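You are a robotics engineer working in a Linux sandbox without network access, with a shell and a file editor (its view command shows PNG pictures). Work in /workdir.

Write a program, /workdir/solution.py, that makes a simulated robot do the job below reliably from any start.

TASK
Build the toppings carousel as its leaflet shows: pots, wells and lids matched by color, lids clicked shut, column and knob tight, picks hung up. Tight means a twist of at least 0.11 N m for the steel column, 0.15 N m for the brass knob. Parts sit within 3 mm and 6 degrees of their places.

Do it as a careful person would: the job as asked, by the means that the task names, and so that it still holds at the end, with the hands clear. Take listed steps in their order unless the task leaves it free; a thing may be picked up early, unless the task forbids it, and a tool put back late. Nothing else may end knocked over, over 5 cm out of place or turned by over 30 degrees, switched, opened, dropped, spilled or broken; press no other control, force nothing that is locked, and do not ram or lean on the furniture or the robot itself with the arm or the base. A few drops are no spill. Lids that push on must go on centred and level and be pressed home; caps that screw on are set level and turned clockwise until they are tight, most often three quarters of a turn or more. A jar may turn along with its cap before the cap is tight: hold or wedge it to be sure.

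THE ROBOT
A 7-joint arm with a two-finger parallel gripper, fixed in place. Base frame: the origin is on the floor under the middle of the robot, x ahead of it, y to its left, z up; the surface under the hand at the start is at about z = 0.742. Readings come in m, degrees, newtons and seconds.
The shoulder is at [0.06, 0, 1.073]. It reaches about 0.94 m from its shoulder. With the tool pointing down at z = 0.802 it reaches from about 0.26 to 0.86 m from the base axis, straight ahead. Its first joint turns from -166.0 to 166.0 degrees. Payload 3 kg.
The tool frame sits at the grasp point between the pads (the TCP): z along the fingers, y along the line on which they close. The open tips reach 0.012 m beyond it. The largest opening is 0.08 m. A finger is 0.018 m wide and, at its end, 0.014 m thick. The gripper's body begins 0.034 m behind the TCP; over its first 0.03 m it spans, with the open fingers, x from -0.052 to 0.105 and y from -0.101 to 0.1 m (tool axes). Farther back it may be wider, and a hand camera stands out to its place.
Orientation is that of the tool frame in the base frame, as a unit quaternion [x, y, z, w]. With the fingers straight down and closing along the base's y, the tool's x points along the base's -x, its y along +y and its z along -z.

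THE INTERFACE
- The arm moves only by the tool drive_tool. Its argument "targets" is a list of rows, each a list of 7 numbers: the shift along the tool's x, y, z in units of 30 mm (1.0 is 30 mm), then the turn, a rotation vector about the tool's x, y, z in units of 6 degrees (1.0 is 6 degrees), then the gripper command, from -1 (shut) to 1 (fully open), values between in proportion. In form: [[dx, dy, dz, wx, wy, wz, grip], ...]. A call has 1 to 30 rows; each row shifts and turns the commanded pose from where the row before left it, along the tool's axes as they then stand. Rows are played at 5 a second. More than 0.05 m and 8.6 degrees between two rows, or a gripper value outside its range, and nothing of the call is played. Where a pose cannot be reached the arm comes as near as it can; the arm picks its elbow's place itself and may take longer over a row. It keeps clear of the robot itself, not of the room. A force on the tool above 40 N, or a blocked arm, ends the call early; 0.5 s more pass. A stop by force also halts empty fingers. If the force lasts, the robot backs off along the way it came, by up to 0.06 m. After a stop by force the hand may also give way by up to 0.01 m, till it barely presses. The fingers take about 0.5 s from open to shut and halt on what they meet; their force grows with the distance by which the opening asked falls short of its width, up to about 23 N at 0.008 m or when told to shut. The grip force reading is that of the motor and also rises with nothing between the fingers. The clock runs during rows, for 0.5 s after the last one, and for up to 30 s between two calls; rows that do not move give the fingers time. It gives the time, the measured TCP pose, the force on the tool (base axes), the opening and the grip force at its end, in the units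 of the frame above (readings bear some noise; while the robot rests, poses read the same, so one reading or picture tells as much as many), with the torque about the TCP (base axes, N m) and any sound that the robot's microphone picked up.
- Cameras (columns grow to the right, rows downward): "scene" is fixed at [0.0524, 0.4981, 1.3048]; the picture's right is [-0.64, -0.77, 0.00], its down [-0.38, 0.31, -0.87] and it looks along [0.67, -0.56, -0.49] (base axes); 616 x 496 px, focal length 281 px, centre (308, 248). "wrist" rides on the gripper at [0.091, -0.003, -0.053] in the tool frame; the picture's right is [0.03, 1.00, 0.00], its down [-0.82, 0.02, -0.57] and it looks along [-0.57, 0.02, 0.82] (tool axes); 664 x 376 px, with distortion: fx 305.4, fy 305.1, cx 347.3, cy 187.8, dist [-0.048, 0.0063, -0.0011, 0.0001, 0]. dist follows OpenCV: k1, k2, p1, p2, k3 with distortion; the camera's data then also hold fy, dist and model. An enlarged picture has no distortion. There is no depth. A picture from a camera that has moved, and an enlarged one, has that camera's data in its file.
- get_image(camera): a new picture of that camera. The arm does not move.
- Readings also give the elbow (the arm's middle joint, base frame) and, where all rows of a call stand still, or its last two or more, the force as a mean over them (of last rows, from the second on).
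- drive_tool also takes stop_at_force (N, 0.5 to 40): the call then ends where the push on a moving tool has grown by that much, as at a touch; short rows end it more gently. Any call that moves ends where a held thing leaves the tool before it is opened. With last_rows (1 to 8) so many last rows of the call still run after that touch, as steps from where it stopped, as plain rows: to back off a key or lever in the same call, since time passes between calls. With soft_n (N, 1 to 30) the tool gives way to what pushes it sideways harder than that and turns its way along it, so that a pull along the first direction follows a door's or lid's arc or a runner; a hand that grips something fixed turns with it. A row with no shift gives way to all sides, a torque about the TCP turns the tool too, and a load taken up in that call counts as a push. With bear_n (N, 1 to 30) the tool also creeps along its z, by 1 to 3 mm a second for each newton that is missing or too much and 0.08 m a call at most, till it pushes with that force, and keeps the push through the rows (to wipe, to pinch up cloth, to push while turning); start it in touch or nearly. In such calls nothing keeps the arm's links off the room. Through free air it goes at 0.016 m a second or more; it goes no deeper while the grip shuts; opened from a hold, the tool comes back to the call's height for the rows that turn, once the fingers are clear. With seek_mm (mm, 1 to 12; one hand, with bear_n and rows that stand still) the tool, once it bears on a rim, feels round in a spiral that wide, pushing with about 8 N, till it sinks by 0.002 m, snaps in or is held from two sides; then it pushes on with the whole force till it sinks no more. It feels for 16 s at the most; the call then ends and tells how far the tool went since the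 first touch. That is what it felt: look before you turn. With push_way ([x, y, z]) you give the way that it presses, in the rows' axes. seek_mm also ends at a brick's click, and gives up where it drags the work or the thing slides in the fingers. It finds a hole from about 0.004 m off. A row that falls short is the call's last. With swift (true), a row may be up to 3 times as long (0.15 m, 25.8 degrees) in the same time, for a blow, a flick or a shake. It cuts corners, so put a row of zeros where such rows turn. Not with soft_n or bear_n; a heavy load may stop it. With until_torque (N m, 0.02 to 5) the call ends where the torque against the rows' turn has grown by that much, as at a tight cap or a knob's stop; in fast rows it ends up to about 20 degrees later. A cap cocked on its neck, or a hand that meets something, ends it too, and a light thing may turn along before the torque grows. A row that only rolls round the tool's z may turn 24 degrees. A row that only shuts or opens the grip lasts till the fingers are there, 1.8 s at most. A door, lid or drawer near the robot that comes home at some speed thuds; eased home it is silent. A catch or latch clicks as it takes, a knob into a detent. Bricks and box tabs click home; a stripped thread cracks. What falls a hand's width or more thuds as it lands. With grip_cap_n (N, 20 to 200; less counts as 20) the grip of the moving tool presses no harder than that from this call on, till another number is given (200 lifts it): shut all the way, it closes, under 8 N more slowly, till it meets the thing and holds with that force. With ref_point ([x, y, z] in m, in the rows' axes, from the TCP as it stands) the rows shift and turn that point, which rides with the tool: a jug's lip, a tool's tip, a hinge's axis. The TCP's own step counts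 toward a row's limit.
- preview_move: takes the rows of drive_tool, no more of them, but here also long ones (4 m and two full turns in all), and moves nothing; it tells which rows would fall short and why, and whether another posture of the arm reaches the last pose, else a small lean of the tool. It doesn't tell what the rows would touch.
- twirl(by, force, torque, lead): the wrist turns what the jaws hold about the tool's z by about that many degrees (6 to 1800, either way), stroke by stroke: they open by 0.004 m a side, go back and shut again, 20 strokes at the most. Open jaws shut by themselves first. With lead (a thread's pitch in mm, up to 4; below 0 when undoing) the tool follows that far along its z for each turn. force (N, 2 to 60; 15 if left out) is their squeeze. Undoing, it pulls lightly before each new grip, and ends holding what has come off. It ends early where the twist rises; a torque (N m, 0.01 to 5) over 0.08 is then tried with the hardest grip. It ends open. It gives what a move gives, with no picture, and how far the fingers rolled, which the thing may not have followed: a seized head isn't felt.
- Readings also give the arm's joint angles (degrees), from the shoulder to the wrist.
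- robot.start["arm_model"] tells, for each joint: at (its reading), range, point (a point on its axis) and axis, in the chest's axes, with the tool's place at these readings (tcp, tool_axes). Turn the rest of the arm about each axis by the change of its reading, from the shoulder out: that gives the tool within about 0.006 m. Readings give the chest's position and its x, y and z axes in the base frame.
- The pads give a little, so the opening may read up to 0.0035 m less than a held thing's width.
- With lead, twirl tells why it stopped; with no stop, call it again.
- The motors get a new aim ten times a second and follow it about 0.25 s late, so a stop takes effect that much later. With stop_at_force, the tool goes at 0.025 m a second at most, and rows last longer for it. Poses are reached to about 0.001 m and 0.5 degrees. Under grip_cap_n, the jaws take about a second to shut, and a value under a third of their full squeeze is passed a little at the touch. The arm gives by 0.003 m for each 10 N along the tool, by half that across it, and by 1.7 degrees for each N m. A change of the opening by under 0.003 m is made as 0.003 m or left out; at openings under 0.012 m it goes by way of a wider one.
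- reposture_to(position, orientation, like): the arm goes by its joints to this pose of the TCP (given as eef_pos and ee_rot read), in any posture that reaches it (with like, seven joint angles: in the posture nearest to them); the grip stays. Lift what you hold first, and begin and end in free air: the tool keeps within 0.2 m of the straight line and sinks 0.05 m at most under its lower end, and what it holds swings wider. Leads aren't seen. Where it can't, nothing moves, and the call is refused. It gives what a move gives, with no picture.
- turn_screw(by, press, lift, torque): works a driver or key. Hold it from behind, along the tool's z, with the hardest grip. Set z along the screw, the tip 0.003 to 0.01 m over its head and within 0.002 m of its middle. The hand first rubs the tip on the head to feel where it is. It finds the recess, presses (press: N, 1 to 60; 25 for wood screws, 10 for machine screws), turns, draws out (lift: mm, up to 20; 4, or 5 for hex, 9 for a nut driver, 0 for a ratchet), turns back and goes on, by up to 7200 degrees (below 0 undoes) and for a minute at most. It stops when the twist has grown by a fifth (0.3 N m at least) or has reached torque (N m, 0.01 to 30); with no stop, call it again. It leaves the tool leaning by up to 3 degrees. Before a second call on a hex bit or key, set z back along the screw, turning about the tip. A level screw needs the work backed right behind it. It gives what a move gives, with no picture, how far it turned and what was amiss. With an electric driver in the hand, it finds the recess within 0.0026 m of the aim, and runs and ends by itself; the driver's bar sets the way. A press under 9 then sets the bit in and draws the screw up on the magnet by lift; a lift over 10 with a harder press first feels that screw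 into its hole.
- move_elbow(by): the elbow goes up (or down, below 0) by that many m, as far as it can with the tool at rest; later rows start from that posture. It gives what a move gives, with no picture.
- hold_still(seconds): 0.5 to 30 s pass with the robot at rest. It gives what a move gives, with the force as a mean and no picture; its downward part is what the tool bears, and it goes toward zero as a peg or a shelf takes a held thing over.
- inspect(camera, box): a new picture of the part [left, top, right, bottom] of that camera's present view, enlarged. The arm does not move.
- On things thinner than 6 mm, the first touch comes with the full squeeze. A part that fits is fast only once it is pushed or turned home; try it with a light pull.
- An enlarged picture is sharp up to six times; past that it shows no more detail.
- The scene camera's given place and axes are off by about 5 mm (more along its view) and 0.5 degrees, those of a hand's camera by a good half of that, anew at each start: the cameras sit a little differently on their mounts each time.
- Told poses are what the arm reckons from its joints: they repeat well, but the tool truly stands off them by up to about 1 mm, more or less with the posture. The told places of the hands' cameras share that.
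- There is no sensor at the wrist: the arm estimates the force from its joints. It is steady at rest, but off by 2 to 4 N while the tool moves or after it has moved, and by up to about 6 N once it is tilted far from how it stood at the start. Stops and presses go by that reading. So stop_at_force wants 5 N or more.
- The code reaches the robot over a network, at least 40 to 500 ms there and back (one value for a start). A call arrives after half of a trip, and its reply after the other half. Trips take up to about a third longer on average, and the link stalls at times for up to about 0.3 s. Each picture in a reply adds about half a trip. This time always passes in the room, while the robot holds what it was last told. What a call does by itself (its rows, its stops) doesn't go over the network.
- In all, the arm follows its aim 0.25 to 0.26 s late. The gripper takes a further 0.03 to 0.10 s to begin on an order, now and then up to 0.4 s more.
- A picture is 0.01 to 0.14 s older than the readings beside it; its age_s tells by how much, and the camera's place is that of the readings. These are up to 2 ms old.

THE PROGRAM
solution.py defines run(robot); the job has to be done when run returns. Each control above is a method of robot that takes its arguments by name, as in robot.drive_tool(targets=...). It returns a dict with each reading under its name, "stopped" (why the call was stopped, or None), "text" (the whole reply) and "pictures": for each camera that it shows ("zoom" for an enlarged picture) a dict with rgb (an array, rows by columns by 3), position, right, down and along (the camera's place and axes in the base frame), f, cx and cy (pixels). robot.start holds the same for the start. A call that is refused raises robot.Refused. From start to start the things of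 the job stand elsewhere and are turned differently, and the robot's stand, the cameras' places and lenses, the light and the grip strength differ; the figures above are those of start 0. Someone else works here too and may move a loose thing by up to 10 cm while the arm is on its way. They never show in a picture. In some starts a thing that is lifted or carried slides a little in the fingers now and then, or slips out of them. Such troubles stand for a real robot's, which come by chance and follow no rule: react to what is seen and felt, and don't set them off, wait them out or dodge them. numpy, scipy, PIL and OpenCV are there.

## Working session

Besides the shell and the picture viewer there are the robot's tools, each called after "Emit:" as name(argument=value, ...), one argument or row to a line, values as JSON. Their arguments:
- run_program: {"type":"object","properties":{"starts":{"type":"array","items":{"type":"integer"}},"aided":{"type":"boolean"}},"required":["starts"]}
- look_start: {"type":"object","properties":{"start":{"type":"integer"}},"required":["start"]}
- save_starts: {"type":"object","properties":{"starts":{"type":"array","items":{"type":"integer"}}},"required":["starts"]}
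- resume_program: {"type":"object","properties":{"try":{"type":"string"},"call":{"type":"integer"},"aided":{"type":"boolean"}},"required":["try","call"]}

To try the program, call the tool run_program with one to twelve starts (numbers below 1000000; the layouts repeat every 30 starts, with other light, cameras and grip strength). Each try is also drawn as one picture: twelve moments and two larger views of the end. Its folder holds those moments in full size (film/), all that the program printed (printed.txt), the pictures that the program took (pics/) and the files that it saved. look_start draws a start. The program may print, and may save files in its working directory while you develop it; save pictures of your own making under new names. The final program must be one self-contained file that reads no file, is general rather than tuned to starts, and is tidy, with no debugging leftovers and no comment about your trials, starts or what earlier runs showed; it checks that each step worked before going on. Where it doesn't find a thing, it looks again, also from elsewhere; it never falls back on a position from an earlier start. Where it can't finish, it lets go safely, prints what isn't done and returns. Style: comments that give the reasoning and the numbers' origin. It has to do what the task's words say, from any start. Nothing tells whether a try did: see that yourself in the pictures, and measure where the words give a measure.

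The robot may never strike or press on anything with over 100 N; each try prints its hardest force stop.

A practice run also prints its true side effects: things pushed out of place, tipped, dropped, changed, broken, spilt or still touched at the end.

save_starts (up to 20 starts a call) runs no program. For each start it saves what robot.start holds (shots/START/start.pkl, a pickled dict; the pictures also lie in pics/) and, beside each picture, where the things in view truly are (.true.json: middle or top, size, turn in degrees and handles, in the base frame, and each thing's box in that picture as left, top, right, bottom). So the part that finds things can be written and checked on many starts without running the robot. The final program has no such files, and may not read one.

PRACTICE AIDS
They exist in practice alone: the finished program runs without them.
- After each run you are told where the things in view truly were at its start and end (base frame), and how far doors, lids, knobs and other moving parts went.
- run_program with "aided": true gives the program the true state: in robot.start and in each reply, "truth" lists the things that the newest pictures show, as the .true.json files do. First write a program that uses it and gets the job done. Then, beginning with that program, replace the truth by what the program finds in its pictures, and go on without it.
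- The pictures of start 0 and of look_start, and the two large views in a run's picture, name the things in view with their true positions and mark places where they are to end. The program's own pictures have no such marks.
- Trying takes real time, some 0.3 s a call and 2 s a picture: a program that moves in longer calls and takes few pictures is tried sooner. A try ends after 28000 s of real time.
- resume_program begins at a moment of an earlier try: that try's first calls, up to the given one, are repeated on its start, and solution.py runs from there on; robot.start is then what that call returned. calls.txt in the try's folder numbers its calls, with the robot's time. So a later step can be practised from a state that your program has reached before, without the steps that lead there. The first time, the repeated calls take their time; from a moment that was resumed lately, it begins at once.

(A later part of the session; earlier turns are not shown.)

```bash
cd /workdir && cat src/p1_shapes.py dev/t_drop.py dev/mk.sh
```

```text
"""Builds the toppings carousel in the order of its leaflet.

The leaflet's steps: base, brass ring, turntable, column, pots, lids, hanger, knob, picks.

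Every part is round, so one method finds them all: the part's outline is laid over the hand
camera's picture and moved till its edges match. Each part is measured before it is gripped,
in the fingers, and in its place. A height map of the table decides from which side the hand
comes and how high it travels. Lengths are in m and angles in degrees, unless marked.
"""
from collections import namedtuple
from contextlib import suppress
from dataclasses import dataclass, replace
from functools import cached_property

import cv2
import numpy as np
from scipy import ndimage
from scipy.optimize import linear_sum_assignment
from scipy.spatial import KDTree
from scipy.spatial.distance import cdist
from scipy.spatial.transform import Rotation

MM = 0.001
UP = np.array([0.0, 0.0, 1.0])
SHOULDER = np.array([0.06, 0.0, 0.0])  # foot of the first joint's axis (robot's data)
TABLE_ABOUT = 0.742                    # task text; the true height is measured at each start


class Trouble(Exception):
    """A step did not work out; the job looks again and tries anew."""


class Unreachable(Trouble):
    """No pose of the hand gets at a part."""


# ---------------------------------------------------------------- geometry

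def turned(vector):
    """Rotation matrix for a rotation vector in degrees."""
    return cv2.Rodrigues(np.radians(np.asarray(vector, float)))[0]


def turn_of(matrix):
    """Rotation vector, in degrees, of a rotation matrix."""
    return Rotation.from_matrix(matrix).as_rotvec(degrees=True)


def heading(angle):
    return np.array([np.cos(np.radians(angle)), np.sin(np.radians(angle)), 0.0])


def angle_of(vector):
    return float(np.degrees(np.arctan2(vector[1], vector[0])))


def wrapped(angle, middle=0.0):
    return (angle - middle + 180) % 360 - 180 + middle


def bearing(point):
    """Direction of a point as seen from the shoulder."""
    return angle_of(point - SHOULDER)


def apart(a, b=SHOULDER):
    """Level distance between two points."""
    return float(np.hypot(a[0] - b[0], a[1] - b[1]))


def at_height(point, z):
    return np.array([point[0], point[1], z])


def grid(reach, step):
    """Level shifts that fill a circle."""
    ticks = np.arange(-int(reach / step), int(reach / step) + 1) * step
    x, y = (a.ravel() for a in np.meshgrid(ticks, ticks))
    return np.c_[x, y, 0 * x][np.hypot(x, y) <= reach]


def attitude(yaw, lean=0.0):
    """Tool axes with the camera facing `yaw` and the jaws closing on a level line.

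    With `lean` above 0 the fingers point ahead of straight down, and the camera sinks.
    """
    return turned(UP * yaw) @ turned([0, -lean, 0]) @ np.diag([-1.0, 1.0, -1.0])


def yaw_of(axes):
    return angle_of(axes[:, 1]) - 90


def righting(axis):
    """The shortest turn that brings `axis` upright."""
    return Rotation.align_vectors([UP], [axis])[0].as_matrix()


# ---------------------------------------------------------------- the kit

class Shape:
    """A round part: an outline of (radius, height) corners in mm, spun about its axis.

    The outline runs outwards along the bottom, up the side and inwards along the top. A
    corner with a third entry is a crease, which shows even where it is no silhouette.
    `marks` are circles off the axis (offset, radius, height, far half only), `count` of each.
    """
    CELL = 0.25 * MM

    def __init__(self, outline, marks=(), count=1):
        self.corners = np.array([corner[:2] for corner in outline]) * MM
        self.radius, self.height = self.corners.max(0)
        self.count = count
        self.offset = marks[0][0] * MM if marks else 0.0
        ahead = np.roll(self.corners, -1, 0) - self.corners
        normals = np.c_[ahead[:, 1], -ahead[:, 0]] / np.linalg.norm(ahead, axis=1)[:, None]
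        rows = []
        for k, (r, z) in enumerate(self.corners):
            if r > 0:
                convex = normals[k - 1] @ ahead[k] < 0
                rows.append(self._circle(UP * z, r, normals[k - 1], normals[k],
                                         convex, len(outline[k]) > 2))
        for offset, r, z, far_only in marks:
            for k in range(count):
                middle = (heading(360 * k / count) * offset + UP * z) * MM
                face = (0, 1 if z else -1)
                rows.append(self._circle(middle, r * MM, face, (-1, 0) if far_only else face,
                                         False, True))
        self.circles = np.vstack(rows)
        self.walls = np.array([(r, z) for (r, low), (dr, dz) in zip(self.corners, ahead)
                               if r > 0 and dr == 0 and dz > 4 * MM
                               for z in np.arange(low + MM, low + dz, 2 * MM)])
        self.skin = np.array([  # points all over it, 6 mm apart at most
            heading(angle) * r + UP * z
            for corner, way in zip(self.corners, ahead)
            for r, z in np.linspace(corner, corner + way, int(np.hypot(*way) / 0.006) + 1, False)
            for angle in np.linspace(0, 360, int(r / MM) + 8, False)])
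        # The inside, shrunk by 0.5 mm so that an edge is not hidden by its own faces.
        cells = np.round(self.corners / self.CELL).astype(np.int32) + [0, 4]
        solid = cv2.fillPoly(np.zeros(cells.max(0)[::-1] + 4, np.uint8), [cells], 1)
        self.solid = cv2.erode(solid, np.ones((5, 5), np.uint8)) > 0

    @staticmethod
    def _circle(middle, r, face_a, face_b, convex, crease):
        """Rows of point, tangent, both faces' normals and two flags, about 2 mm apart."""
        angles = np.linspace(0, 2 * np.pi, int(np.clip(np.pi * r / MM, 14, 64)), endpoint=False)
        out = np.c_[np.cos(angles), np.sin(angles), 0 * angles]
        return np.c_[middle + r * out, np.cross(UP, out), face_a[0] * out + face_a[1] * UP,
                     face_b[0] * out + face_b[1] * UP, np.tile([convex, crease], (len(out), 1))]

    def edges(self, eye):
        """Points and tangents of the edges that face an eye, all in the part's own axes."""
        rows = self.circles
        sight = eye - rows[:, :3]
        a, b = (sight * rows[:, 6:9]).sum(1) > 0, (sight * rows[:, 9:12]).sum(1) > 0
        rows = rows[((a != b) & (rows[:, 12] > 0)) | (a & b & (rows[:, 13] > 0))]
        away = np.hypot(eye[0], eye[1])
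        r, z = np.tile(self.walls[self.walls[:, 0] < 0.8 * away], (2, 1)).T
        side = np.arctan2(eye[1], eye[0]) + np.arccos(r / away) * np.repeat([1, -1], len(r) // 2)
        return (np.vstack([rows[:, :3], np.c_[r * np.cos(side), r * np.sin(side), z]]),
                np.vstack([rows[:, 3:6], np.tile(UP, (len(r), 1))]))

    def holds(self, points):
        """Which points lie inside."""
        r = (np.hypot(points[..., 0], points[..., 1]) / self.CELL).astype(int)
        z = (points[..., 2] / self.CELL + 4.5).astype(int)
        return self.solid[z.clip(0, len(self.solid) - 1), r.clip(0, self.solid.shape[1] - 1)]


# Measured in close pictures from several sides, for a kit whose turntable is 180 mm wide.
# Kits differ by one common factor, which is measured at each start.
SHAPES = {
    "base": Shape([(0, 0), (58, 0), (58, 10.5), (53.5, 16), (6, 16), (6, 59.3, 1), (5.3, 60),
                   (2.9, 60), (2.9, 69.2), (2.1, 70, 1), (0, 70)]),
    "ring": Shape([(7.1, 0, 1), (19.4, 0), (19.9, 0.6), (19.9, 11.4, 1), (19.4, 12),
                   (7.1, 12, 1)]),
    "turntable": Shape([(6.3, 0), (90, 0), (90, 13.4, 1), (89.5, 13.8), (14, 13.8, 1),
                        (14, 31, 1), (13.5, 31.5), (6.5, 31.5, 1)],
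                       marks=[(60, 27.1, 13.8, False), (60, 22.3, 13.8, True)], count=5),
    "column": Shape([(0, 0), (12, 0, 1), (12, 3), (9, 8), (9, 84.5, 1), (8.2, 85.5), (2.9, 85.5),
                     (2.9, 110.2), (2.1, 111), (0, 111)]),
    "pot": Shape([(0, 0), (21.4, 0), (22, 0.6, 1), (22, 41.3), (19, 42.4, 1), (19, 49.3),
                  (18.3, 50), (16.3, 50, 1), (16.3, 44), (0, 44)]),
    "lid": Shape([(19.3, 0, 1), (22.5, 0, 1), (22.5, 10.8, 1), (20.6, 13, 1), (0, 13), (0, 8),
                  (19.3, 8)]),
    "hanger": Shape([(3.5, 0, 1), (31, 0, 1), (31, 5.5, 1), (30.5, 6), (10.3, 6, 1),
                     (10.3, 15.5, 1), (9.8, 16), (4, 16), (3.5, 15.4, 1)],
                    marks=[(22, 3, 6, False), (22, 3, 0, False)], count=3),
    "knob": Shape([(0, 0), (11.4, 0, 1), (11.4, 20.8, 1), (8.5, 23.8, 1), (0, 23.8)]),
    "pick": Shape([(0, 0), (0.6, 0), (1.5, 6), (1.5, 50), (6, 50), (6, 82), (4.3, 85), (0, 85)]),
    "handle": Shape([(0, 50), (6, 50), (6, 82), (4.3, 85), (0, 85)]),  # a pick in its block
    "carousel": Shape([(0, 28), (90, 28), (90, 42), (83, 90), (31, 90), (31, 152), (12, 152),
                       (12, 186), (0, 186)]),  # the room that the built parts will fill
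}
# The stretch of each part's height (mm) that shows its paint best.
CORES = {"base": (10, 16), "ring": (4, 12), "turntable": (8, 14), "column": (20, 80),
         "pot": (10, 35), "lid": (5, 12), "hanger": (3, 6), "knob": (6, 20), "pick": (58, 78),
         "handle": (58, 78)}
HUES = {"red": (-25, 16), "blue": (195, 252), "green": (75, 175), "yellow": (16, 75),
        "purple": (252, 325)}
POTS, LIDS = ([f"{colour} {kind}" for colour in HUES] for kind in ("pot", "lid"))
PICKS = ["first pick", "second pick", "third pick"]
ORDER = ["ring", "turntable", "column", *POTS, *LIDS, "hanger", "knob", *PICKS]
PAINTS = {"base": "grey", "column": "grey",
          **dict.fromkeys(("turntable", "ring", "hanger", "knob"), "yellow"),  # wood and brass
          **{name: name.split()[0] for name in POTS + LIDS}, **dict.fromkeys(PICKS, "black")}
# Where the fingers hold a part (mm): its radius and height there, and the lowest they may go.
GRIPS = {"ring": (19.9, 7, 0), "turntable": (14, 24, 13.8), "column": (9, 79, 0),
         "pot": (22, 35, 0), "lid": (22.5, 7, 0), "hanger": (10.3, 12, 6), "knob": (11.4, 14, 0),
         "pick": (6, 72, 56), "handle": (6, 72, 56)}
# Held upright, pots and lids leave the hand 0 to 2 mm beside the column; leaning, 8 to 14 mm.
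LEANS = {"pot": 15, "lid": 15}
# Where a part belongs: on which part, and at what height of that part's outline. Counted up from
# there (mm): where the two begin to engage, where it is let go, and from where it would slide
# home by itself. The ring has to slide the last bit, as the spindle meets the palm first.
Seat = namedtuple("Seat", "bearer height mouth short slides")
SEATS = {"ring": Seat("base", 16, 54, 11, 36), "turntable": Seat("base", 28, 42, 0, 15),
         "column": Seat("base", 60, 10, 5, 0), "pot": Seat("turntable", 6.3, 7.5, 0, 0),
         "lid": Seat("pot", 42.4, 7.6, 0.5, 0), "hanger": Seat("column", 85.5, 25.5, 0, 15),
         "knob": Seat("hanger", 16, 9.5, 7, 0), "pick": Seat("hanger", -44, 50, 0, 28)}
TWISTS = {"column": 0.11, "knob": 0.15}  # N m (task text)
PITCH = 1.0  # mm a turn, as usual for studs 6 mm thick
# Where a part is tried if it meets a rim: so close together that no mouth fits between.
TAPS = [np.zeros(3), *(heading(angle) * 0.9 * MM for angle in (180, 0, 120, 300, 60, 240)),
        *(heading(angle) * 1.9 * MM for angle in range(0, 360, 45))]
TRIES = 7  # for each step of the leaflet
# The tilts at which a part may come to rest after a fall.
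FALLEN = {"ring": [90], "column": [92], "pot": [90, 180], "lid": [90, 180], "hanger": [154, 180],
          "knob": [90, 180], "pick": [88]}
# Yaw, lean and distance: all round, near and far, so that no error can pass for another.
CALIBRATION_VIEWS = ((0, 0, 0.26), (-90, 0, 0.24), (0, -25, 0.22), (90, 22, 0.32),
                     (180, -15, 0.24), (180, 0, 0.24))


def kind_of(name):
    return name.split()[-1]


def bearer_of(name):
    return name.replace("lid", "pot") if name in LIDS else SEATS[kind_of(name)].bearer


@dataclass(frozen=True, eq=False)
class Body:
    """A shape in its place: `foot` is the middle of its underside."""
    kind: str
    foot: np.ndarray
    axes: np.ndarray
    scale: float

    @property
    def shape(self):
        return SHAPES[self.kind]

    @property
    def radius(self):
        return self.shape.radius * self.scale

    @property
    def height(self):
        return self.shape.height * self.scale

    @property
    def bulk(self):
        """Radius of the ball round it."""
        return float(np.hypot(self.radius, self.height / 2))

    @property
    def axis(self):
        return self.axes[:, 2]

    @property
    def middle(self):
        return self.foot + self.axis * self.height / 2

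    @property
    def tilt(self):
        return float(np.degrees(np.arccos(np.clip(self.axis[2], -1, 1))))

    @property
    def fallen(self):
        return self.tilt > 20

    @property
    def pivot(self):
        """Of a held part, in the tool's frame: the point of its axis between the pads."""
        return self.foot - self.axis * (self.foot @ self.axis)

    @property
    def span(self):
        """Its lowest and highest z."""
        r, z = self.shape.corners.T * self.scale
        along, across = self.foot[2] + z * self.axis[2], r * np.hypot(*self.axis[:2])
        return (along - across).min(), (along + across).max()

    @property
    def skin(self):
        return self.world(self.shape.skin)

    def world(self, points):
        return self.foot + self.scale * points @ self.axes.T

    def local(self, points):
        return (points - self.foot) @ self.axes / self.scale

    def up(self, millimetres):
        """The point on its axis at that height of its outline."""
        return self.world(UP * millimetres * MM)

    def mark(self, k, millimetres):
        """The middle of its k-th well or hole, at that height of its outline."""
        return self.world(heading(360 * k / self.shape.count) * self.shape.offset
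                          + UP * millimetres * MM)

    def shifted(self, shift):
        return replace(self, foot=self.foot + shift)

    def spun(self, angle):
        return replace(self, axes=self.axes @ turned(UP * angle))

    def swung(self, turn, pivot):
        return replace(self, foot=pivot + turn @ (self.foot - pivot), axes=turn @ self.axes)

    def resting(self, z):
        return self.shifted(UP * (z - self.span[0]))

    def in_frame(self, origin, axes):
        return replace(self, foot=axes.T @ (self.foot - origin), axes=axes.T @ self.axes)

    def from_frame(self, origin, axes):
        return replace(self, foot=origin + axes @ self.foot, axes=axes @ self.axes)

_rng=np.random.default_rng()
_DROPS=list(_rng.permutation(['ring','turntable','column',_rng.choice(POTS),_rng.choice(LIDS),'hanger','knob','knob',_rng.choice(PICKS),_rng.choice(PICKS)])[:4])
_lu=Builder.line_up
def _line(s,name):
    if name not in _DROPS: return _lu(s,name)
    _DROPS.remove(name); _,yaw,_=s.choose_way_in(name)
    p=s.route(*s.carrying(s.home(name).up(SEATS[kind_of(name)].mouth+45),yaw),False)
    k=min(int(2+_rng.exponential(7)),27); R=s.robot
    class X:
        def drive_tool(_,targets):
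            j=min(k,len(targets)-1); t=targets[:j+3]
            for r in t[j:]: r[6]=min(2*(s.arm.width+.012)/WIDEST-1,1)
            return dict(R.drive_tool(targets=t),stopped='x')
    s.arm.robot=X(); s.arm.follow(p,.03); s.arm.robot=R; s.arm.opening=s.arm.width
    L('NOTE','DROP%d'%(1000*apart(s.arm.tcp,s.parts['base'].foot))); s.arm.move(s.arm.chain.within_reach(s.arm.tcp+UP*.05,s.arm.axes)); s.arm.jaws(0); s.drive()
Builder.line_up=_line
# usage: mk.sh [stop name] [extra tail]
cd /workdir; (cat src/p*.py | grep -v '#DEV'; echo "STOP='$1'"; cat dev/t_log.py $2) > solution.py; python3 -c "import solution" && python3 -m pyflakes solution.py 2>/dev/null | head
```

```bash
cd /workdir && cat src/p4_arm.py dev/t_log.py; cat dev/lg.sh dev/sh.py
```

```text
# ---------------------------------------------------------------- the arm

TIP = 12 * MM    # the fingertips' reach beyond the TCP (robot's data)
PALM = 34 * MM   # from the TCP back to the gripper's body (robot's data)
WIDEST = 0.08


def finger_boxes(width):
    """Pads and shanks as boxes (two opposite corners) in the tool's axes."""
    pad = np.array([[-9, 0, -7], [9, 14, 12]]) * MM
    shank = np.array([[-10, 7, -17], [10, 21, -7]]) * MM
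    root = np.array([[-11, 11, -34], [11, 27, -17]]) * MM
    return [(box + [0, width / 2, 0]) * [1, side, 1]
            for box in (pad, shank, root) for side in (1, -1)]


# The rest of the hand, likewise: palm, its upper part, plug, camera, its bracket and wrist.
# From the robot's data and the scene camera's pictures, rounded outwards.
HAND = np.array([[[-23, -102, -60], [23, 102, -34]], [[-32, -102, -110], [32, 102, -60]],
                 [[-52, -18, -85], [-20, 18, -44]], [[74, -17, -85], [107, 17, -49]],
                 [[20, -17, -100], [80, 17, -68]], [[-46, -90, -270], [62, 50, -106]]]) * MM
FOREARM = 0.06  # its radius; to one side it bulges out 0.09 further


class Chain:
    """The arm's joints, to tell beforehand whether a pose is within comfortable reach."""

    def __init__(self, start):
        model, chest = start["arm_model"], np.array(start["chest axes"])
        self.at, self.range = np.array(model["at"]), np.array(model["range"])
        self.points = start["chest position"] + np.array(model["point"]) @ chest
        self.axes = np.array(model["axis"]) @ chest
        self.tcp = np.array(start["eef_pos"])
        self.tool = Rotation.from_quat(start["ee_rot"]).as_matrix()

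    def forward(self, angles):
        turn, shift, points, axes = np.eye(3), np.zeros(3), [], []
        for point, axis, angle in zip(self.points, self.axes, angles - self.at):
            points.append(turn @ point + shift)
            axes.append(turn @ axis)
            turn = turn @ turned(axis * angle)
            shift = points[-1] - turn @ point
        return turn @ self.tcp + shift, turn @ self.tool, np.array(points), np.array(axes)

    def posture(self, tcp, axes):
        """Joint angles for a pose, with the elbow up; None where there are none."""
        way = bearing(tcp)
        roll = wrapped(way - yaw_of(axes), self.range[6].mean())
        angles = np.array([way, 25, 0, 115, 0, 40, roll])
        free = [0, 1, 3, 4, 5, 6]
        for _ in range(16):
            place, tool, points, hinges = self.forward(angles)
            miss = np.r_[tcp - place, cv2.Rodrigues(axes @ tool.T)[0].ravel()]
            if abs(miss).max() < 5e-4:
                # The arm is longest with its elbow at 27 degrees; 39 leaves 4 mm to spare.
                spare = np.minimum(angles - self.range[:, 0], self.range[:, 1] - angles)
                fits = angles[3] > 39 and (spare > [5, 5, 5, 4, 15, 6, 14]).all()
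                return angles if fits else None
            slope = np.c_[np.cross(hinges, place - points), hinges][free]
            step = np.linalg.solve(slope @ slope.T + 1e-5 * np.eye(6), slope @ miss)
            angles[free] += np.degrees(step / max(1, abs(step).max() / 0.6))
        return None

    def within_reach(self, tcp, axes):
        """This place, drawn toward the middle of the arm's range as far as need be."""
        way = 0.55 - apart(tcp)
        for shift in np.linspace(0, way, int(abs(way) / 0.01) + 1):
            if self.posture(tcp + heading(bearing(tcp)) * shift, axes) is not None:
                return tcp + heading(bearing(tcp)) * shift
        return tcp

    def forearm(self, angles):
        """Middles of balls that make up the wrist and the nearer half of the forearm."""
        _, _, points, axes = self.forward(angles)
        line = np.linspace(points[5], (points[3] + points[5]) / 2, 4)
        return np.vstack([line + axes[5] * bulge for bulge in (0, 0.045, 0.09)])


class Arm:
    """Turns poses into the rows of drive_tool and keeps the newest readings."""

    def __init__(self, robot):
        self.robot, self.chain = robot, Chain(robot.start)
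        self.opening = WIDEST
        self.heard = ""
        self.note(robot.start)
        self.lens = robot.start["pictures"]["wrist"]
        self.lens_at = self.axes.T @ (self.lens["position"] - self.tcp)
        self.lens_axes = self.axes.T @ np.c_[self.lens["right"], self.lens["down"],
                                             self.lens["along"]]
        self.camera = Camera()

    def note(self, reply, aim=None):
        """Takes in a reply. Rows count from the commanded pose, which is never told, so it is
        reckoned: the last aim, drawn a little toward the readings. Taking them in full would
        make the arm hunt, since its joints stick by up to 1 mm."""
        self.reply = reply
        self.tcp = np.array(reply["eef_pos"], float)
        self.axes = Rotation.from_quat(reply["ee_rot"]).as_matrix()
        self.width = reply["width"]
        self.joints = reply["joint angles"]
        # How far the elbow has wandered round the shoulder, or the wrist has turned over.
        self.askew = max(abs(self.joints[0] - bearing(self.tcp)), abs(self.joints[4]) - 45)
        self.heard += str(reply.get("heard") or "")
        remarks = [remark for remark in ("arm leant on", "out of reach") if remark in reply["text"]]
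        self.stopped = reply["stopped"] or ", ".join(remarks)
        self.aim = self.tcp, self.axes
        if aim and not self.stopped and np.linalg.norm(aim[0] - self.tcp) < 4 * MM:
            self.aim = (aim[0] + 0.4 * (self.tcp - aim[0]),
                        aim[1] @ turned(0.4 * turn_of(aim[1].T @ self.axes)))
        return self.stopped

    def follow(self, poses, pace, **options):
        """Drives through poses, at most `pace` and 7.5 degrees a row. Gives why it stopped."""
        poses = list(poses)
        while poses:
            rows, (tcp, axes) = [], self.aim
            while poses and len(rows) < 30:
                shift, turn = poses[0][0] - tcp, turn_of(axes.T @ poses[0][1])
                count = int(max(np.linalg.norm(shift) / pace, np.linalg.norm(turn) / 7.5)) + 1
                rows.append([*axes.T @ shift / count / 0.03, *turn / count / 6,
                             2 * self.opening / WIDEST - 1])
                tcp, axes = tcp + shift / count, axes @ turned(turn / count)
                if count == 1:
                    poses.pop(0)
            if self.note(self.robot.drive_tool(targets=np.array(rows).tolist(), **options),
                         (tcp, axes)):
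                break
        return self.stopped

    def move(self, tcp, axes=None, pace=0.02, **options):
        return self.follow([(tcp, self.aim[1] if axes is None else axes)], pace, **options)

    def roll(self, angle):
        """Turns the tool about its own axis, clockwise as seen from behind."""
        return self.move(self.aim[0], self.aim[1] @ turned(UP * angle))

    def feel(self, tcp, axes=None, pace=1.5 * MM, force=8):
        """Moves till it meets something; gives how far it then is from its goal. The force is
        only an estimate and may stop the tool in free air, so a stop has to come twice."""
        for attempt in range(5):
            before = self.tcp
            stopped = self.move(tcp, axes, pace, stop_at_force=force)
            if "force" not in stopped or attempt and np.linalg.norm(self.tcp - before) < MM:
                break
        return float(np.linalg.norm(self.tcp - tcp))

    def stay(self, rows, **options):
        return self.follow([self.aim] * rows, 1.0, **options)

    def jaws(self, opening):
        self.opening = float(np.clip(opening, 0, WIDEST))
        if "force" in self.stay(2):  # such a stop halts the fingers too
            self.stay(2)

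    def settle(self, tcp, axes):
        """Moves warily to a pose, and takes out what the joints' sticking leaves."""
        for _ in range(4):
            if self.move(tcp, axes, 5 * MM, stop_at_force=15) or apart(self.tcp, tcp) < 0.3 * MM:
                break
        return self.stopped

    def view(self, point=None, radius=0.0, from_hand=False):
        """The hand camera's whole picture, or an enlarged one of a ball round a point.
        With `from_hand`, the view measures in the tool's frame."""
        lens = self.lens
        size = np.array(np.shape(lens["rgb"])[1::-1])
        box = [0, 0, *size]
        if point is not None:
            q = ((point - self.tcp) @ self.axes - self.lens_at) @ self.lens_axes - self.camera.mount[:3]
            depth = max(q[2], 0.02)
            slant = min(np.hypot(q[0], q[1]) / depth, 1.5)
            middle = ((lens["cx"], lens["cy"])
                      + lens["f"] * q[:2] / depth * (1 + lens.get("dist", [0])[0] * slant ** 2))
            half = max(lens["f"] * radius / depth * np.hypot(1, slant), 28)  # sharp to six times
            middle = np.clip(middle, 0, size)
            box = [*np.maximum(middle - half, 0), *np.minimum(middle + half, size)]
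        reply = self.robot.inspect(camera="wrist", box=[int(edge) for edge in box])
        picture, hand = dict(reply["pictures"]["zoom"]), (self.tcp, self.axes, self.width)
        if from_hand:
            picture["position"], hand = picture["position"] - self.tcp, (0, np.eye(3), self.width)
            for key in ("position", "right", "down", "along"):
                picture[key] = picture[key] @ self.axes
        return View(picture, self.camera, hand)

    def facing(self, point, axes, distance):
        """The TCP's place from which the camera has the point in its middle."""
        return point - axes @ (self.lens_at + distance * self.lens_axes[:, 2])


# ======== DEV logging
import pickle, traceback
np.set_printoptions(precision=1, suppress=True, linewidth=200)
_K={'base':'carousel base','ring':'brass ring','turntable':'bamboo turntable','hanger':'pick hanger','pick':'fruit pick','column':'steel column','knob':'brass knob'}
class D: truth=[]; n=0; t=0; out=[]; views=[]; stop=globals().get('STOP'); b=None
def L(*a): D.out.append('%4d '%D.t+' '.join(str(x) for x in a))
def _near(name,body):
    n=_K.get(kind_of(name)) or name.replace(' pot',' topping pot').replace(' lid',' pot lid')
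    c=[t for t in D.truth if t['name']==n]
    return min(c,key=lambda t:np.linalg.norm(t['centre']-body.middle)) if c else None
def _tru(name,body):
    t=_near(name,body)
    if not t: return ''
    return 'err%s tilt %s/%.1f yaw %s'%(turned(-UP*yaw_of(D.b.arm.axes))@(body.middle-t['centre'])*1000,t.get('tilt'),body.tilt,t.get('yaw'))
def _shot(tag,v,b,others=(),extra=None):
    im=(255*(v.rgb/255.)**.75).astype(np.uint8)
    for p in v.edges(b,others)[1]:
        if abs(p).max()<1e4: cv2.circle(im,(int(p[0]*16),int(p[1]*16)),16,(0,255,0),-1,cv2.LINE_AA,4)
    D.n+=1; D.views.append(dict(n=D.n,tag=tag,over=cv2.imencode('.jpg',im[::-1,::-1,::-1])[1],raw=cv2.imencode('.jpg',v.rgb,[1,97])[1],told=v.told,axes=v.told_axes,f=v.f,c=v.centre,hand=v.hand,mount=v.camera.mount,white=v.camera.white,body=(b.kind,b.foot,b.axes,b.scale),others=[(o.kind,o.foot,o.axes,o.scale) for o in others],extra=extra)); return '#%d'%D.n
class _R:
    def __init__(s,r): s.r=r; s.start=r.start; s.Refused=r.Refused; s.k=0
    def __getattr__(s,n):
        def f(**k):
            r=getattr(s.r,n)(**k); s.k+=1; D.t=r.get('time_s',D.t)
            if r.get('truth') and n in('inspect','get_image'): D.truth=r['truth']
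            st=str(r.get('stopped') or '')
            if n not in('inspect','get_image','hold_still') and (n!='drive_tool' or st or r.get('heard') or abs(np.array(r['wrist_force'])).max()>9):
                L('   c%d'%s.k,n if n!='drive_tool' else '',k.get('stop_at_force',''),np.array(r['eef_pos'])*1000,'w%.1f'%(r['width']*1000),'F',np.array(r['wrist_force']),'touch' if 'as was asked' in st else st[:70],r.get('heard') or '',r.get('fingers rolled') or '')
            for l in r.get('text','').split('\n'):
                if 'leant' in l or 'rammed' in l or 'struck' in l: L('NOTE','LEANT',l)
            return r
        return f
def _wrap(cls,n,after):
    f=getattr(cls,n)
    def g(s,*a,**k):
        r=f(s,*a,**k); after(s,r,*a,**k); return r
    setattr(cls,n,g)
_wrap(Arm,'view',lambda s,r,*a,**k:setattr(D,'view',r))
_wrap(Builder,'__init__',lambda s,r,*a:setattr(D,'b',s))
def _s(s,r,name,body,*a,**k):
    o=s.others(name)+([s.load.from_frame(s.arm.tcp,s.arm.axes)] if s.load else []); b=r or body
    L('  sight',name,_shot(name,D.view,b,o),'NONE' if r is None else '','sup %.2f'%D.view.support(b,o),'moved',(b.foot-body.foot)[:2]*1000,'d%.0f'%(1000*np.linalg.norm(D.view.eye-b.middle)),_tru(name,b))
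_wrap(Bench,'sight',_s)
def _c(s,r,*a,**k):
    L('  take' if a else '  load',s.held,_shot('load',D.view,s.load),'SLID %.1f'%(np.linalg.norm(s.load.skin-D.load.skin,axis=1).max()*1000) if r else '','sup %.2f'%D.view.support(s.load),s.load.foot*1000,'ax %.1f'%np.degrees(np.arctan2(s.load.axis[0],-s.load.axis[2])),_tru(s.held,s.load.from_frame(s.arm.tcp,s.arm.axes)) if not a else 'sc %.3f'%(s.load.scale/s.scale)); D.load=s.load
_wrap(Hands,'check_load',_c); _wrap(Hands,'take',_c)
def _f(s,r,tcp,axes=None,*a,**k):
    b=D.b
    if b.held and axes is not None and not k and b.held==ORDER[len(b.built)-1]: L('  missing %.1f'%b.missing(b.held),'off',(turned(-UP*yaw_of(s.axes))@(s.tcp+s.axes@b.load.foot-b.home(b.held).foot))[:2]*1000)
_wrap(Arm,'feel',_f)
_wrap(Builder,'thread_catches',lambda s,r,*a:L('NOTE','caught' if r else 'free'))
_wrap(Builder,'borne_twist',lambda s,r,*a:L('NOTE','T%.2f'%r))
_wrap(Builder,'drag_turntable',lambda s,r,*a:L('NOTE','drag'))
_wrap(Builder,'choose_way_in',lambda s,r,*a:L('  way %.1f'%(r[0]*1000),r[1:]))
_wrap(Hands,'choose_rest',lambda s,r,*a:L('NOTE','put-%s%d'%(s.held.split()[-1],r[2])))
_wrap(Hands,'choose_grasp',lambda s,r,*a:L('  grasp %.1f'%(r[0]*1000),np.array(r[1:])))
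_wrap(Hands,'grip',lambda s,r,n,y,l:l and L('NOTE','L%d'%l))
_wrap(Bench,'calibrate',lambda s,r:L('cal',s.arm.camera.mount*[1e3,1e3,1e3,1,1,1],'table %.4f scale %.3f'%(s.table,s.scale),_tru('base',s.parts['base'])))
def _sv(s,r,views,names,near,*a):
    if len(names)<4:
        for n in names:
            t=_near(n,s.parts.get(n,s.parts['base']))
            L('SURVEY',n,*([s.parts[n].middle*1000,'tilt %.0f'%s.parts[n].tilt] if n in s.parts else ['not found']),'true',t and (t['centre'],t.get('tilt')),*[_shot('sv',v,s.parts.get(n,s.parts['base']),s.others(n),(n,near,s.table)) for v in views[:4]])
_wrap(Bench,'survey',_sv)
class _Stop(Exception): pass
def _state(s):
    pickle.dump(dict(parts={n:(o.kind,o.foot,o.axes,o.scale) for n,o in s.parts.items()},mount=s.arm.camera.mount,white=s.arm.camera.white,start=s.robot.start if s.robot.k<99 else None,**{k:getattr(s,k) for k in('table','scale','heights','top','clutter','built','slots','last_at')}),open('state%d.pkl'%len(s.built),'wb'))
_wrap(Bench,'take_stock',lambda s,r:(L('STOCK call',s.robot.k),_state(s)))
def _m(s,r,name):
    if D.truth and len(s.built)%2:
        s.robot.get_image(camera='scene')
        for n,b in s.parts.items():
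            t=_near(n,b)
            if t and np.linalg.norm(t['centre']-b.middle)>.006 and n not in PICKS: L('NOTE STALE',n,np.round((t['centre']-b.middle)*1000))
    L('DONE',name,'call',s.robot.k,'j',np.array(s.arm.reply['joint angles']).astype(int))
    if name in('column','purple pot','purple lid','knob'): _state(s)
    if name==D.stop: raise _Stop
_wrap(Builder,'mount',_m)
_print=print
def print(*a): L('>>>',*a); L('   j',np.array(D.b.arm.reply['joint angles']),D.b.arm.tcp*1000,D.b.arm.reply['text'][-160:].replace('\n','|') if 'short' in str(a) else '')
_run=run
def run(robot):
    try: _run(_R(robot))
    except _Stop: pass
    except Exception: print(traceback.format_exc()[-700:])
    _print(D.out[-2][:90])
    open('log.txt','w').write('\n'.join(D.out)+'\n'); pickle.dump(D.views,open('views.pkl','wb'))
# lg.sh run t0 t1
awk -v a=$2 -v b=$3 '$1>=a && $1<=b' /workdir/runs/*$1/log.txt | sed 's/  */ /g; s/\[ /[/g' | cut -c1-${4:-150}
import sys,pickle,glob
exec(open('/workdir/dev/h.py').read())
ims=[];nm=[]
for a in sys.argv[1:]:
    if '_' in a: V={v['n']:v for v in pickle.load(open(glob.glob(f'/workdir/runs/*{a}/views.pkl')[-1],'rb'))}; r=a; continue
    for n in (range(int(a.split('-')[0]),int(a.split('-')[-1])+1)):
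        ims.append(cv2.imdecode(V[n]['over'],1)[...,::-1]); nm.append(f"{r[-4:]} {n} {V[n]['tag']}")
sheet(ims,4 if len(ims)>6 else 3,(400,227) if len(ims)>6 else (480,272),nm)
```

```bash
cd /workdir && bash dev/lg.sh 030_start131 1330 1475 220; echo; bash dev/lg.sh 030_start140 930 1150 220
```

```text
1332 sight knob #184 sup 0.97 moved [-0.1 -0.2] d151 err[-0. 0.2 0.6] tilt 0/0.0 yaw -172.0
1337 sight knob #185 sup 0.94 moved [-0.4 0. ] d120 err[-0.3 -0. 0.6] tilt 0/0.0 yaw -172.0
1343 take knob #186 sup 0.92 [-0.5 0.1 14.3] ax 0.2 sc 0.989
1343 way 10.0 (12, 7)
1343 way 10.0 (12, 7)
1349 NOTE DROP0
1352 >>> Mishap: it slipped out of the fingers.
1352 j [34.2 14.5 -13.6 106.9 3.9 59.2 7. ] [633.5 226.3 1025.3] 
1356 sight turntable #187 sup 0.87 moved [-0. -0.3] d251 err[0.5 0.8 0.5] tilt 0/0.0 yaw -76.0
1356 sight turntable #188 sup 0.87 moved [-0. -0.] d251 err[0.5 0.8 0.5] tilt 0/0.0 yaw -76.0
1361 sight turntable #189 sup 0.88 moved [-0.1 -0.1] d371 err[0.4 0.7 0.5] tilt 0/0.0 yaw -76.0
1361 sight knob #190 sup 0.90 moved [3.9 2. ] d260 err[4.3 0.1 -5.6] tilt 0/0.0 yaw -112.0
1367 sight turntable #191 sup 0.87 moved [0.4 0.1] d371 err[0.6 -0.8 0.5] tilt 0/0.0 yaw -76.0
1367 sight knob #192 sup 0.88 moved [-1.7 4.2] d260 err[4.3 -0.5 -5.6] tilt 0/0.0 yaw -112.0
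1389 SURVEY knob not found true ([0.633, 0.226, 0.924], 0) #193 #194 #195 #196
1458 SURVEY knob [583.8 -463.3 756.1] tilt 90 true ([0.633, 0.226, 0.924], 0) #197 #198 #199 #200
1458 grasp -1000.0 [23.6 32. ]
1458 grasp -1000.0 [23.6 32. ]
1458 grasp -1000.0 [23.6 32. ]
1458 >>> Mishap: no way to the knob.
1458 j [61.3 28.3 6.6 84. -3.2 77.9 1.9] [323.1 604.8 1025.5] 
1469 sight turntable #201 sup 0.86 moved [-0.3 -0. ] d249 err[0.5 0.7 0.5] tilt 0/0.0 yaw -76.0
1469 sight turntable #202 sup 0.86 moved [0.1 0.1] d249 err[0.6 0.8 0.5] tilt 0/0.0 yaw -76.0
1469 grasp -1000.0 [23.6 32. ]
1469 grasp -1000.0 [23.6 32. ]
1469 grasp -1000.0 [23.6 32. ]
1469 >>> Mishap: no way to the knob.
1469 j [33.6 11.6 -13.7 125.4 4.2 43.5 -4.4] [580.1 190.4 937.3] 

 930 sight knob #146 sup 0.97 moved [-0.1 -0.4] d145 err[-0.7 -0. 0.2] tilt 0/0.0 yaw 87.0
 933 sight knob #147 sup 0.99 moved [-0. -0.1] d115 err[-0.8 0. 0.2] tilt 0/0.0 yaw 87.0
 937 take knob #148 sup 0.95 [0.3 0.1 13. ] ax 0.0 sc 0.993
 937 way 8.7 (144, 7)
 937 way 8.7 (144, 7)
 943 NOTE DROP1
 945 >>> Mishap: it slipped out of the fingers.
 945 j [-10.2 -4.7 28.6 133.1 3. 51.5 -127.8] [530.1 158.7 1009.1] 
 951 sight turntable #149 sup 0.86 moved [0.1 0.1] d243 err[-0.3 0.8 -0.4] tilt 0/0.0 yaw -57.0
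 951 sight turntable #150 sup 0.87 moved [0. 0.] d243 err[-0.3 0.8 -0.4] tilt 0/0.0 yaw -57.0
 955 sight turntable #151 sup 0.88 moved [0.2 0. ] d351 err[-0.1 0.8 -0.4] tilt 0/0.0 yaw -57.0
 955 sight knob #152 sup 0.91 moved [3.9 1.7] d253 err[3.5 -0.6 -5.8] tilt 0/0.0 yaw 129.0
 960 sight turntable #153 sup 0.91 moved [0.1 0.3] d352 err[1. -0.1 -0.4] tilt 0/0.0 yaw -57.0
 960 sight knob #154 sup 0.86 moved [-0.8 4.9] d254 err[4. -0.1 -5.8] tilt 0/0.0 yaw 129.0
 980 SURVEY knob not found true ([0.531, 0.159, 0.912], 0) #155 #156 #157 #158
1041 SURVEY knob [764.7 -40. 757.2] tilt 180 true ([0.531, 0.159, 0.912], 0) #159 #160 #161 #162
1041 grasp 1.0 [152.8 -52. ]
1041 grasp 1.0 [152.8 -52. ]
1062 sight knob #163 NONE sup 0.10 moved [0. 0.] d168 err[-298.8 70.3 -154.8] tilt 0/180.0 yaw 129.0
1062 >>> Mishap: the knob is not where it was.
1062 j [-13.3 39.9 11.5 104.3 -123.2 26.9 -45.1] [756.8 -35.8 828.8] 
1072 sight turntable #164 sup 0.87 moved [-0.3 -0.5] d243 err[-0.3 0.6 -0.4] tilt 0/0.0 yaw -57.0
1072 sight turntable #165 sup 0.87 moved [0. 0.] d243 err[-0.2 0.7 -0.4] tilt 0/0.0 yaw -57.0
1093 SURVEY knob not found true ([0.531, 0.159, 0.912], 0) #166 #167 #168 #169
1143 SURVEY knob not found true ([0.531, 0.159, 0.912], 0) #170 #171 #172 #173
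1143 >>> Mishap: the knob is not to be seen.
1143 j [-67. 30.5 24.3 83.3 -11.6 78.8 6.7] [501.2 -492.3 1025.3] 
```

```bash
cd /workdir && bash dev/lg.sh 030_start133 130 222 200; echo; bash dev/lg.sh 030_start141 110 282 200
```

```text
 134 sight base #4 sup 0.84 moved [0.3 -0. ] d256 err[0.8 0.6 -0.2] tilt 0/0.0 yaw 9.0
 137 sight base #5 sup 0.79 moved [-0.2 -0.2] d246 err[0.5 0.5 -0.2] tilt 0/0.0 yaw 9.0
 137 sight ring #6 sup 0.97 moved [-0.5 0.1] d256 err[-1. -0.3 0.4] tilt 0/0.0 yaw -97.0
 140 sight base #7 sup 0.83 moved [0.1 0.2] d245 err[0.6 0.7 -0.2] tilt 0/0.0 yaw 9.0
 140 sight ring #8 sup 0.97 moved [-0.5 0.2] d255 err[-0.9 -0. 0.4] tilt 0/0.0 yaw -97.0
 140 DONE ring call 64 j [-14 11 19 130 -5 39 6]
 140 grasp 13.9 [336.4 0. ]
 140 grasp 8.3 [317.1 15. ]
 140 grasp 13.9 [31.8 15. ]
 140 grasp 13.9 [29.7 15. ]
 140 grasp 13.9 [35.3 15. ]
 140 grasp 13.9 [47.2 15. ]
 140 grasp 14.0 [319.1 15. ]
 140 grasp 13.9 [341.8 15. ]
 140 grasp 13.2 [11.9 15. ]
 140 grasp 12.6 [-12. 15.]
 140 grasp 13.9 [-21.9 15. ]
 140 grasp 13.3 [58.2 12. ]
 140 grasp -40.6 [160.9 -12. ]
 140 grasp 13.9 [352.9 0. ]
 140 grasp 13.9 [352.9 0. ]
 148 sight knob #9 sup 0.94 moved [-0.6 0.3] d145 err[-0.6 0.4 0.7] tilt 0/0.0 yaw -42.0
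 150 sight knob #10 sup 0.91 moved [-0.3 -0.2] d114 err[-0.9 0.2 0.7] tilt 0/0.0 yaw -42.0
 156 take knob #11 sup 0.89 [-0.3 0.2 13.4] ax 0.0 sc 0.992
 156 NOTE put-knob0
 159 load knob #12 sup 0.85 [-0.3 0.2 13.4] ax 0.0 err[0.1 0.4 0.5] tilt 0/0.0 yaw -35.0
 166 grasp 13.9 [371.7 12. ]
 166 grasp 13.9 [371.7 12. ]
 169 sight turntable #13 NONE sup 0.08 moved [0. 0.] d140 err[-93.7 -14.9 0.4] tilt 0/0.0 yaw -109.0
 169 >>> Mishap: the turntable is not where it was.
 169 j [15.8 60.9 13. 64.5 -19.2 45. 21.9] [796.4 323.8 822.4] 
 179 sight base #14 sup 0.83 moved [-0. -0.2] d255 err[0.6 0.5 -0.2] tilt 0/0.0 yaw 9.0
 201 SURVEY turntable [886.4 358.5 747.4] tilt 0 true ([0.886, 0.357, 0.747], 0) #15 #16 #17 #18
 201 grasp 14.0 [144.4 0. ]
 201 grasp 6.6 [317.1 15. ]
 201 grasp 13.8 [187.8 15. ]
 201 grasp 13.7 [113.7 15. ]
 201 grasp 14.0 [179.3 15. ]
 201 grasp 14.0 [179.2 15. ]
 201 grasp 13.6 [139.1 15. ]
 201 grasp 11.3 [29.8 15. ]
 201 grasp 12.2 [23.9 15. ]
 201 grasp 14.0 [120. 15.]
 201 grasp 14.0 [110.1 15. ]
 201 grasp 13.9 [82.2 12. ]
 201 grasp 13.5 [194.7 0. ]
 201 grasp -1000.0 [371.5 30. ]
 201 grasp -1000.0 [371.5 30. ]
 201 grasp -1000.0 [371.5 30. ]
 201 >>> Mishap: no room to draw the turntable nearer.
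 201 j [5.8 64.2 39.7 38.9 -35.2 84.6 -154.1] [803.1 277.4 976.6] 
 220 sight base #19 sup 0.85 moved [-0.2 0.1] d255 err[0.4 0.7 -0.2] tilt 0/0.0 yaw 9.0
 220 grasp 13.9 [-11.6 0. ]
 220 grasp 8.3 [317.1 15. ]
 220 grasp 13.9 [31.8 15. ]
 220 grasp 14.0 [29.7 15. ]
 220 grasp 13.9 [35.3 15. ]
 220 grasp 13.9 [47.2 15. ]
 220 grasp 14.0 [319.1 15. ]
 220 grasp 14.0 [341.8 15. ]
 220 grasp 13.3 [11.9 15. ]
 220 grasp 12.6 [-12. 15.]
 220 grasp 13.9 [-21.9 15. ]
 220 grasp 13.3 [58.2 12. ]
 220 grasp 12.6 [14.7 0. ]
 220 grasp -1000.0 [371.5 30. ]
 220 grasp -1000.0 [371.5 30. ]
 220 grasp -1000.0 [371.5 30. ]
 220 >>> Mishap: no room to draw the turntable nearer.
 220 j [-17.1 10.2 22.3 129.8 -5.6 41.1 4.4] [591.3 49.1 927.2] 

 113 sight base #4 sup 0.77 moved [-0.3 0. ] d178 err[-0.4 -0.5 -0.1] tilt 0/0.0 yaw -148.0
 113 load ring #5 sup 0.76 [-0.1 0. 13.2] ax -0.1 err[-1.3 0.3 0.2] tilt 0/0.2 yaw 48.0
 117 load ring #6 sup 0.79 [-0.1 0. 13.2] ax -0.1 err[-0.8 -0.6 0.9] tilt 0/0.1 yaw 49.0
 120 load ring #7 sup 0.87 [-0.1 0. 13.2] ax -0.1 err[-1.4 -0.1 0.1] tilt 0/0.1 yaw 48.0
 127 missing 10.8 off [-0. -0.1]
 132 sight base #8 sup 0.82 moved [0.3 -0. ] d251 err[-0.2 -0.6 -0.1] tilt 0/0.0 yaw -148.0
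 132 sight ring #9 sup 0.93 moved [-0.2 -0.1] d262 err[-0.4 -0.6 0.6] tilt 0/0.0 yaw 49.0
 132 DONE ring call 69 j [15 10 8 126 -2 43 13]
 132 grasp 13.8 [355.5 0. ]
 132 grasp 13.5 [52.4 15. ]
 132 grasp 13.9 [382.4 15. ]
 132 grasp 13.9 [400.8 15. ]
 132 grasp 13.9 [401.8 15. ]
 132 grasp 13.8 [48.4 15. ]
 132 grasp 12.0 [17.9 15. ]
 132 grasp 7.0 [60.5 15. ]
 132 grasp 6.0 [42.1 15. ]
 132 grasp 13.2 [388.1 15. ]
 132 grasp 10.9 [152.9 15. ]
 132 grasp 13.8 [-14.8 0. ]
 132 grasp 13.6 [345.1 0. ]
 132 grasp 13.6 [345.1 0. ]
 138 sight knob #10 sup 0.92 moved [-0.5 0.2] d159 err[-0.6 -0.3 0.2] tilt 0/0.0 yaw 1.0
 142 sight knob #11 sup 0.95 moved [0.2 -0. ] d128 err[-0.4 -0.3 0.2] tilt 0/0.0 yaw 1.0
 147 take knob #12 sup 0.89 [-0.5 0.1 14.3] ax 0.0 sc 0.995
 147 NOTE put-knob0
 151 load knob #13 sup 0.83 [-0.5 0.1 14.3] ax 0.0 err[-0.1 0. 0.2] tilt 1/0.3 yaw 39.0
 155 c83 6 [769.6 164.2 760.1] w23.4 F [1.7 0.4 0.1] touch 
 159 grasp 11.0 [213. -40.]
 159 grasp 11.0 [213. -40.]
 171 sight turntable #14 sup 0.91 moved [0. 0.3] d180 err[-1.1 0.5 0.2] tilt 0/0.0 yaw 174.0
 176 sight turntable #15 sup 0.92 moved [-0. -0.1] d142 err[-1. 0.5 0.2] tilt 0/0.0 yaw 174.0
 179 NOTE L-40
 180 take turntable #16 sup 0.44 [-14.3 -0.1 26.1] ax 39.9 sc 0.990
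 180 way 10.5 (156, 0)
 180 way 10.5 (156, 0)
 183 c99 [805.8 484.5 866.4] w0.0 F [2.7 0.9 -1.2] stopped in row 4: the held thing left the tool; the commanded pose is 
 183 >>> Mishap: it slipped out of the fingers.
 183 j [16.8 73. 28.9 52.1 -48.4 22.5 -157.1] [805.8 484.5 866.4] 
 195 sight base #17 sup 0.81 moved [-0.1 -0.1] d262 err[-0.4 -0.6 -0.1] tilt 0/0.0 yaw -148.0
 214 SURVEY turntable [810.5 488.4 762.2] tilt 0 true ([0.81, 0.488, 0.762], 0) #18 #19 #20 #21
 214 grasp 10.9 [355.5 0. ]
 214 grasp 13.1 [136.4 15. ]
 214 grasp 13.9 [190.4 15. ]
 214 grasp 13.9 [196.8 15. ]
 214 grasp 12.4 [101.8 15. ]
 214 grasp 14.0 [192.4 15. ]
 214 grasp 9.8 [17.9 15. ]
 214 grasp 7.5 [60.5 15. ]
 214 grasp 5.8 [42.1 15. ]
 214 grasp 13.8 [196.1 15. ]
 214 grasp 13.8 [152.9 15. ]
 214 grasp 13.6 [165.2 0. ]
 214 grasp -3.6 [25.1 0. ]
 214 grasp 4.4 [25.1 0. ]
 214 grasp 4.4 [25.1 0. ]
 225 sight knob #22 sup 0.92 moved [-0.5 -0.1] d158 err[-1.1 0.2 0.2] tilt 0/0.0 yaw 40.0
 229 sight knob #23 sup 0.93 moved [0.2 -0.3] d127 err[-1.1 -0.2 0.2] tilt 0/0.0 yaw 40.0
 234 take knob #24 sup 0.94 [0.4 0. 14.3] ax -0.0 sc 0.998
 234 NOTE put-knob0
 237 load knob #25 sup 0.84 [0.4 0. 14.3] ax -0.0 err[-0.9 0.3 -0.2] tilt 0/0.0 yaw 38.0
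 243 grasp -1000.0 [381.1 30. ]
 243 grasp -1000.0 [381.1 30. ]
 243 grasp -1000.0 [381.1 30. ]
 243 >>> Mishap: no room to draw the turntable nearer.
 243 j [13. 52.6 0.1 79.6 0. 47.8 -10.9] [770.1 165.2 795.4] 
 254 sight base #26 sup 0.81 moved [0. 0.2] d262 err[-0.3 -0.4 -0.1] tilt 0/0.0 yaw -148.0
 254 grasp 13.6 [355.5 0. ]
 254 grasp 13.7 [52.4 15. ]
 254 grasp 14.0 [34.4 15. ]
 254 grasp 13.6 [400.8 15. ]
 254 grasp 14.0 [53.8 15. ]
 254 grasp 14.0 [48.4 15. ]
 254 grasp 12.2 [17.9 15. ]
 254 grasp 7.1 [60.5 15. ]
 254 grasp 6.1 [42.1 15. ]
 254 grasp 13.5 [388.1 15. ]
 254 grasp 11.1 [152.9 15. ]
 254 grasp 14.0 [-14.8 0. ]
 254 grasp -2.8 [13.1 0. ]
 254 grasp 4.8 [25.1 0. ]
 254 grasp 4.8 [25.1 0. ]
 261 sight knob #27 sup 0.93 moved [0.2 0.1] d158 err[-0.9 0.7 0.2] tilt 0/0.0 yaw 38.0
 266 sight knob #28 sup 0.93 moved [-0.3 -0. ] d128 err[-1.1 0.8 0.2] tilt 0/0.0 yaw 38.0
 271 take knob #29 sup 0.94 [-0.2 0.1 14.9] ax -0.2 sc 0.991
 271 NOTE put-knob0
 274 load knob #30 sup 0.85 [-0.2 0.1 14.9] ax -0.2 err[-0.5 0.3 -0.1] tilt 1/0.1 yaw 36.0
 280 grasp -1000.0 [381.1 30. ]
 280 grasp -1000.0 [381.1 30. ]
 280 grasp -1000.0 [381.1 30. ]
 280 >>> Mishap: no room to draw the turntable nearer.
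 280 j [12. 52.2 1.4 80.2 -1.4 47.4 -10.1] [769.1 164.7 797. ] 
```

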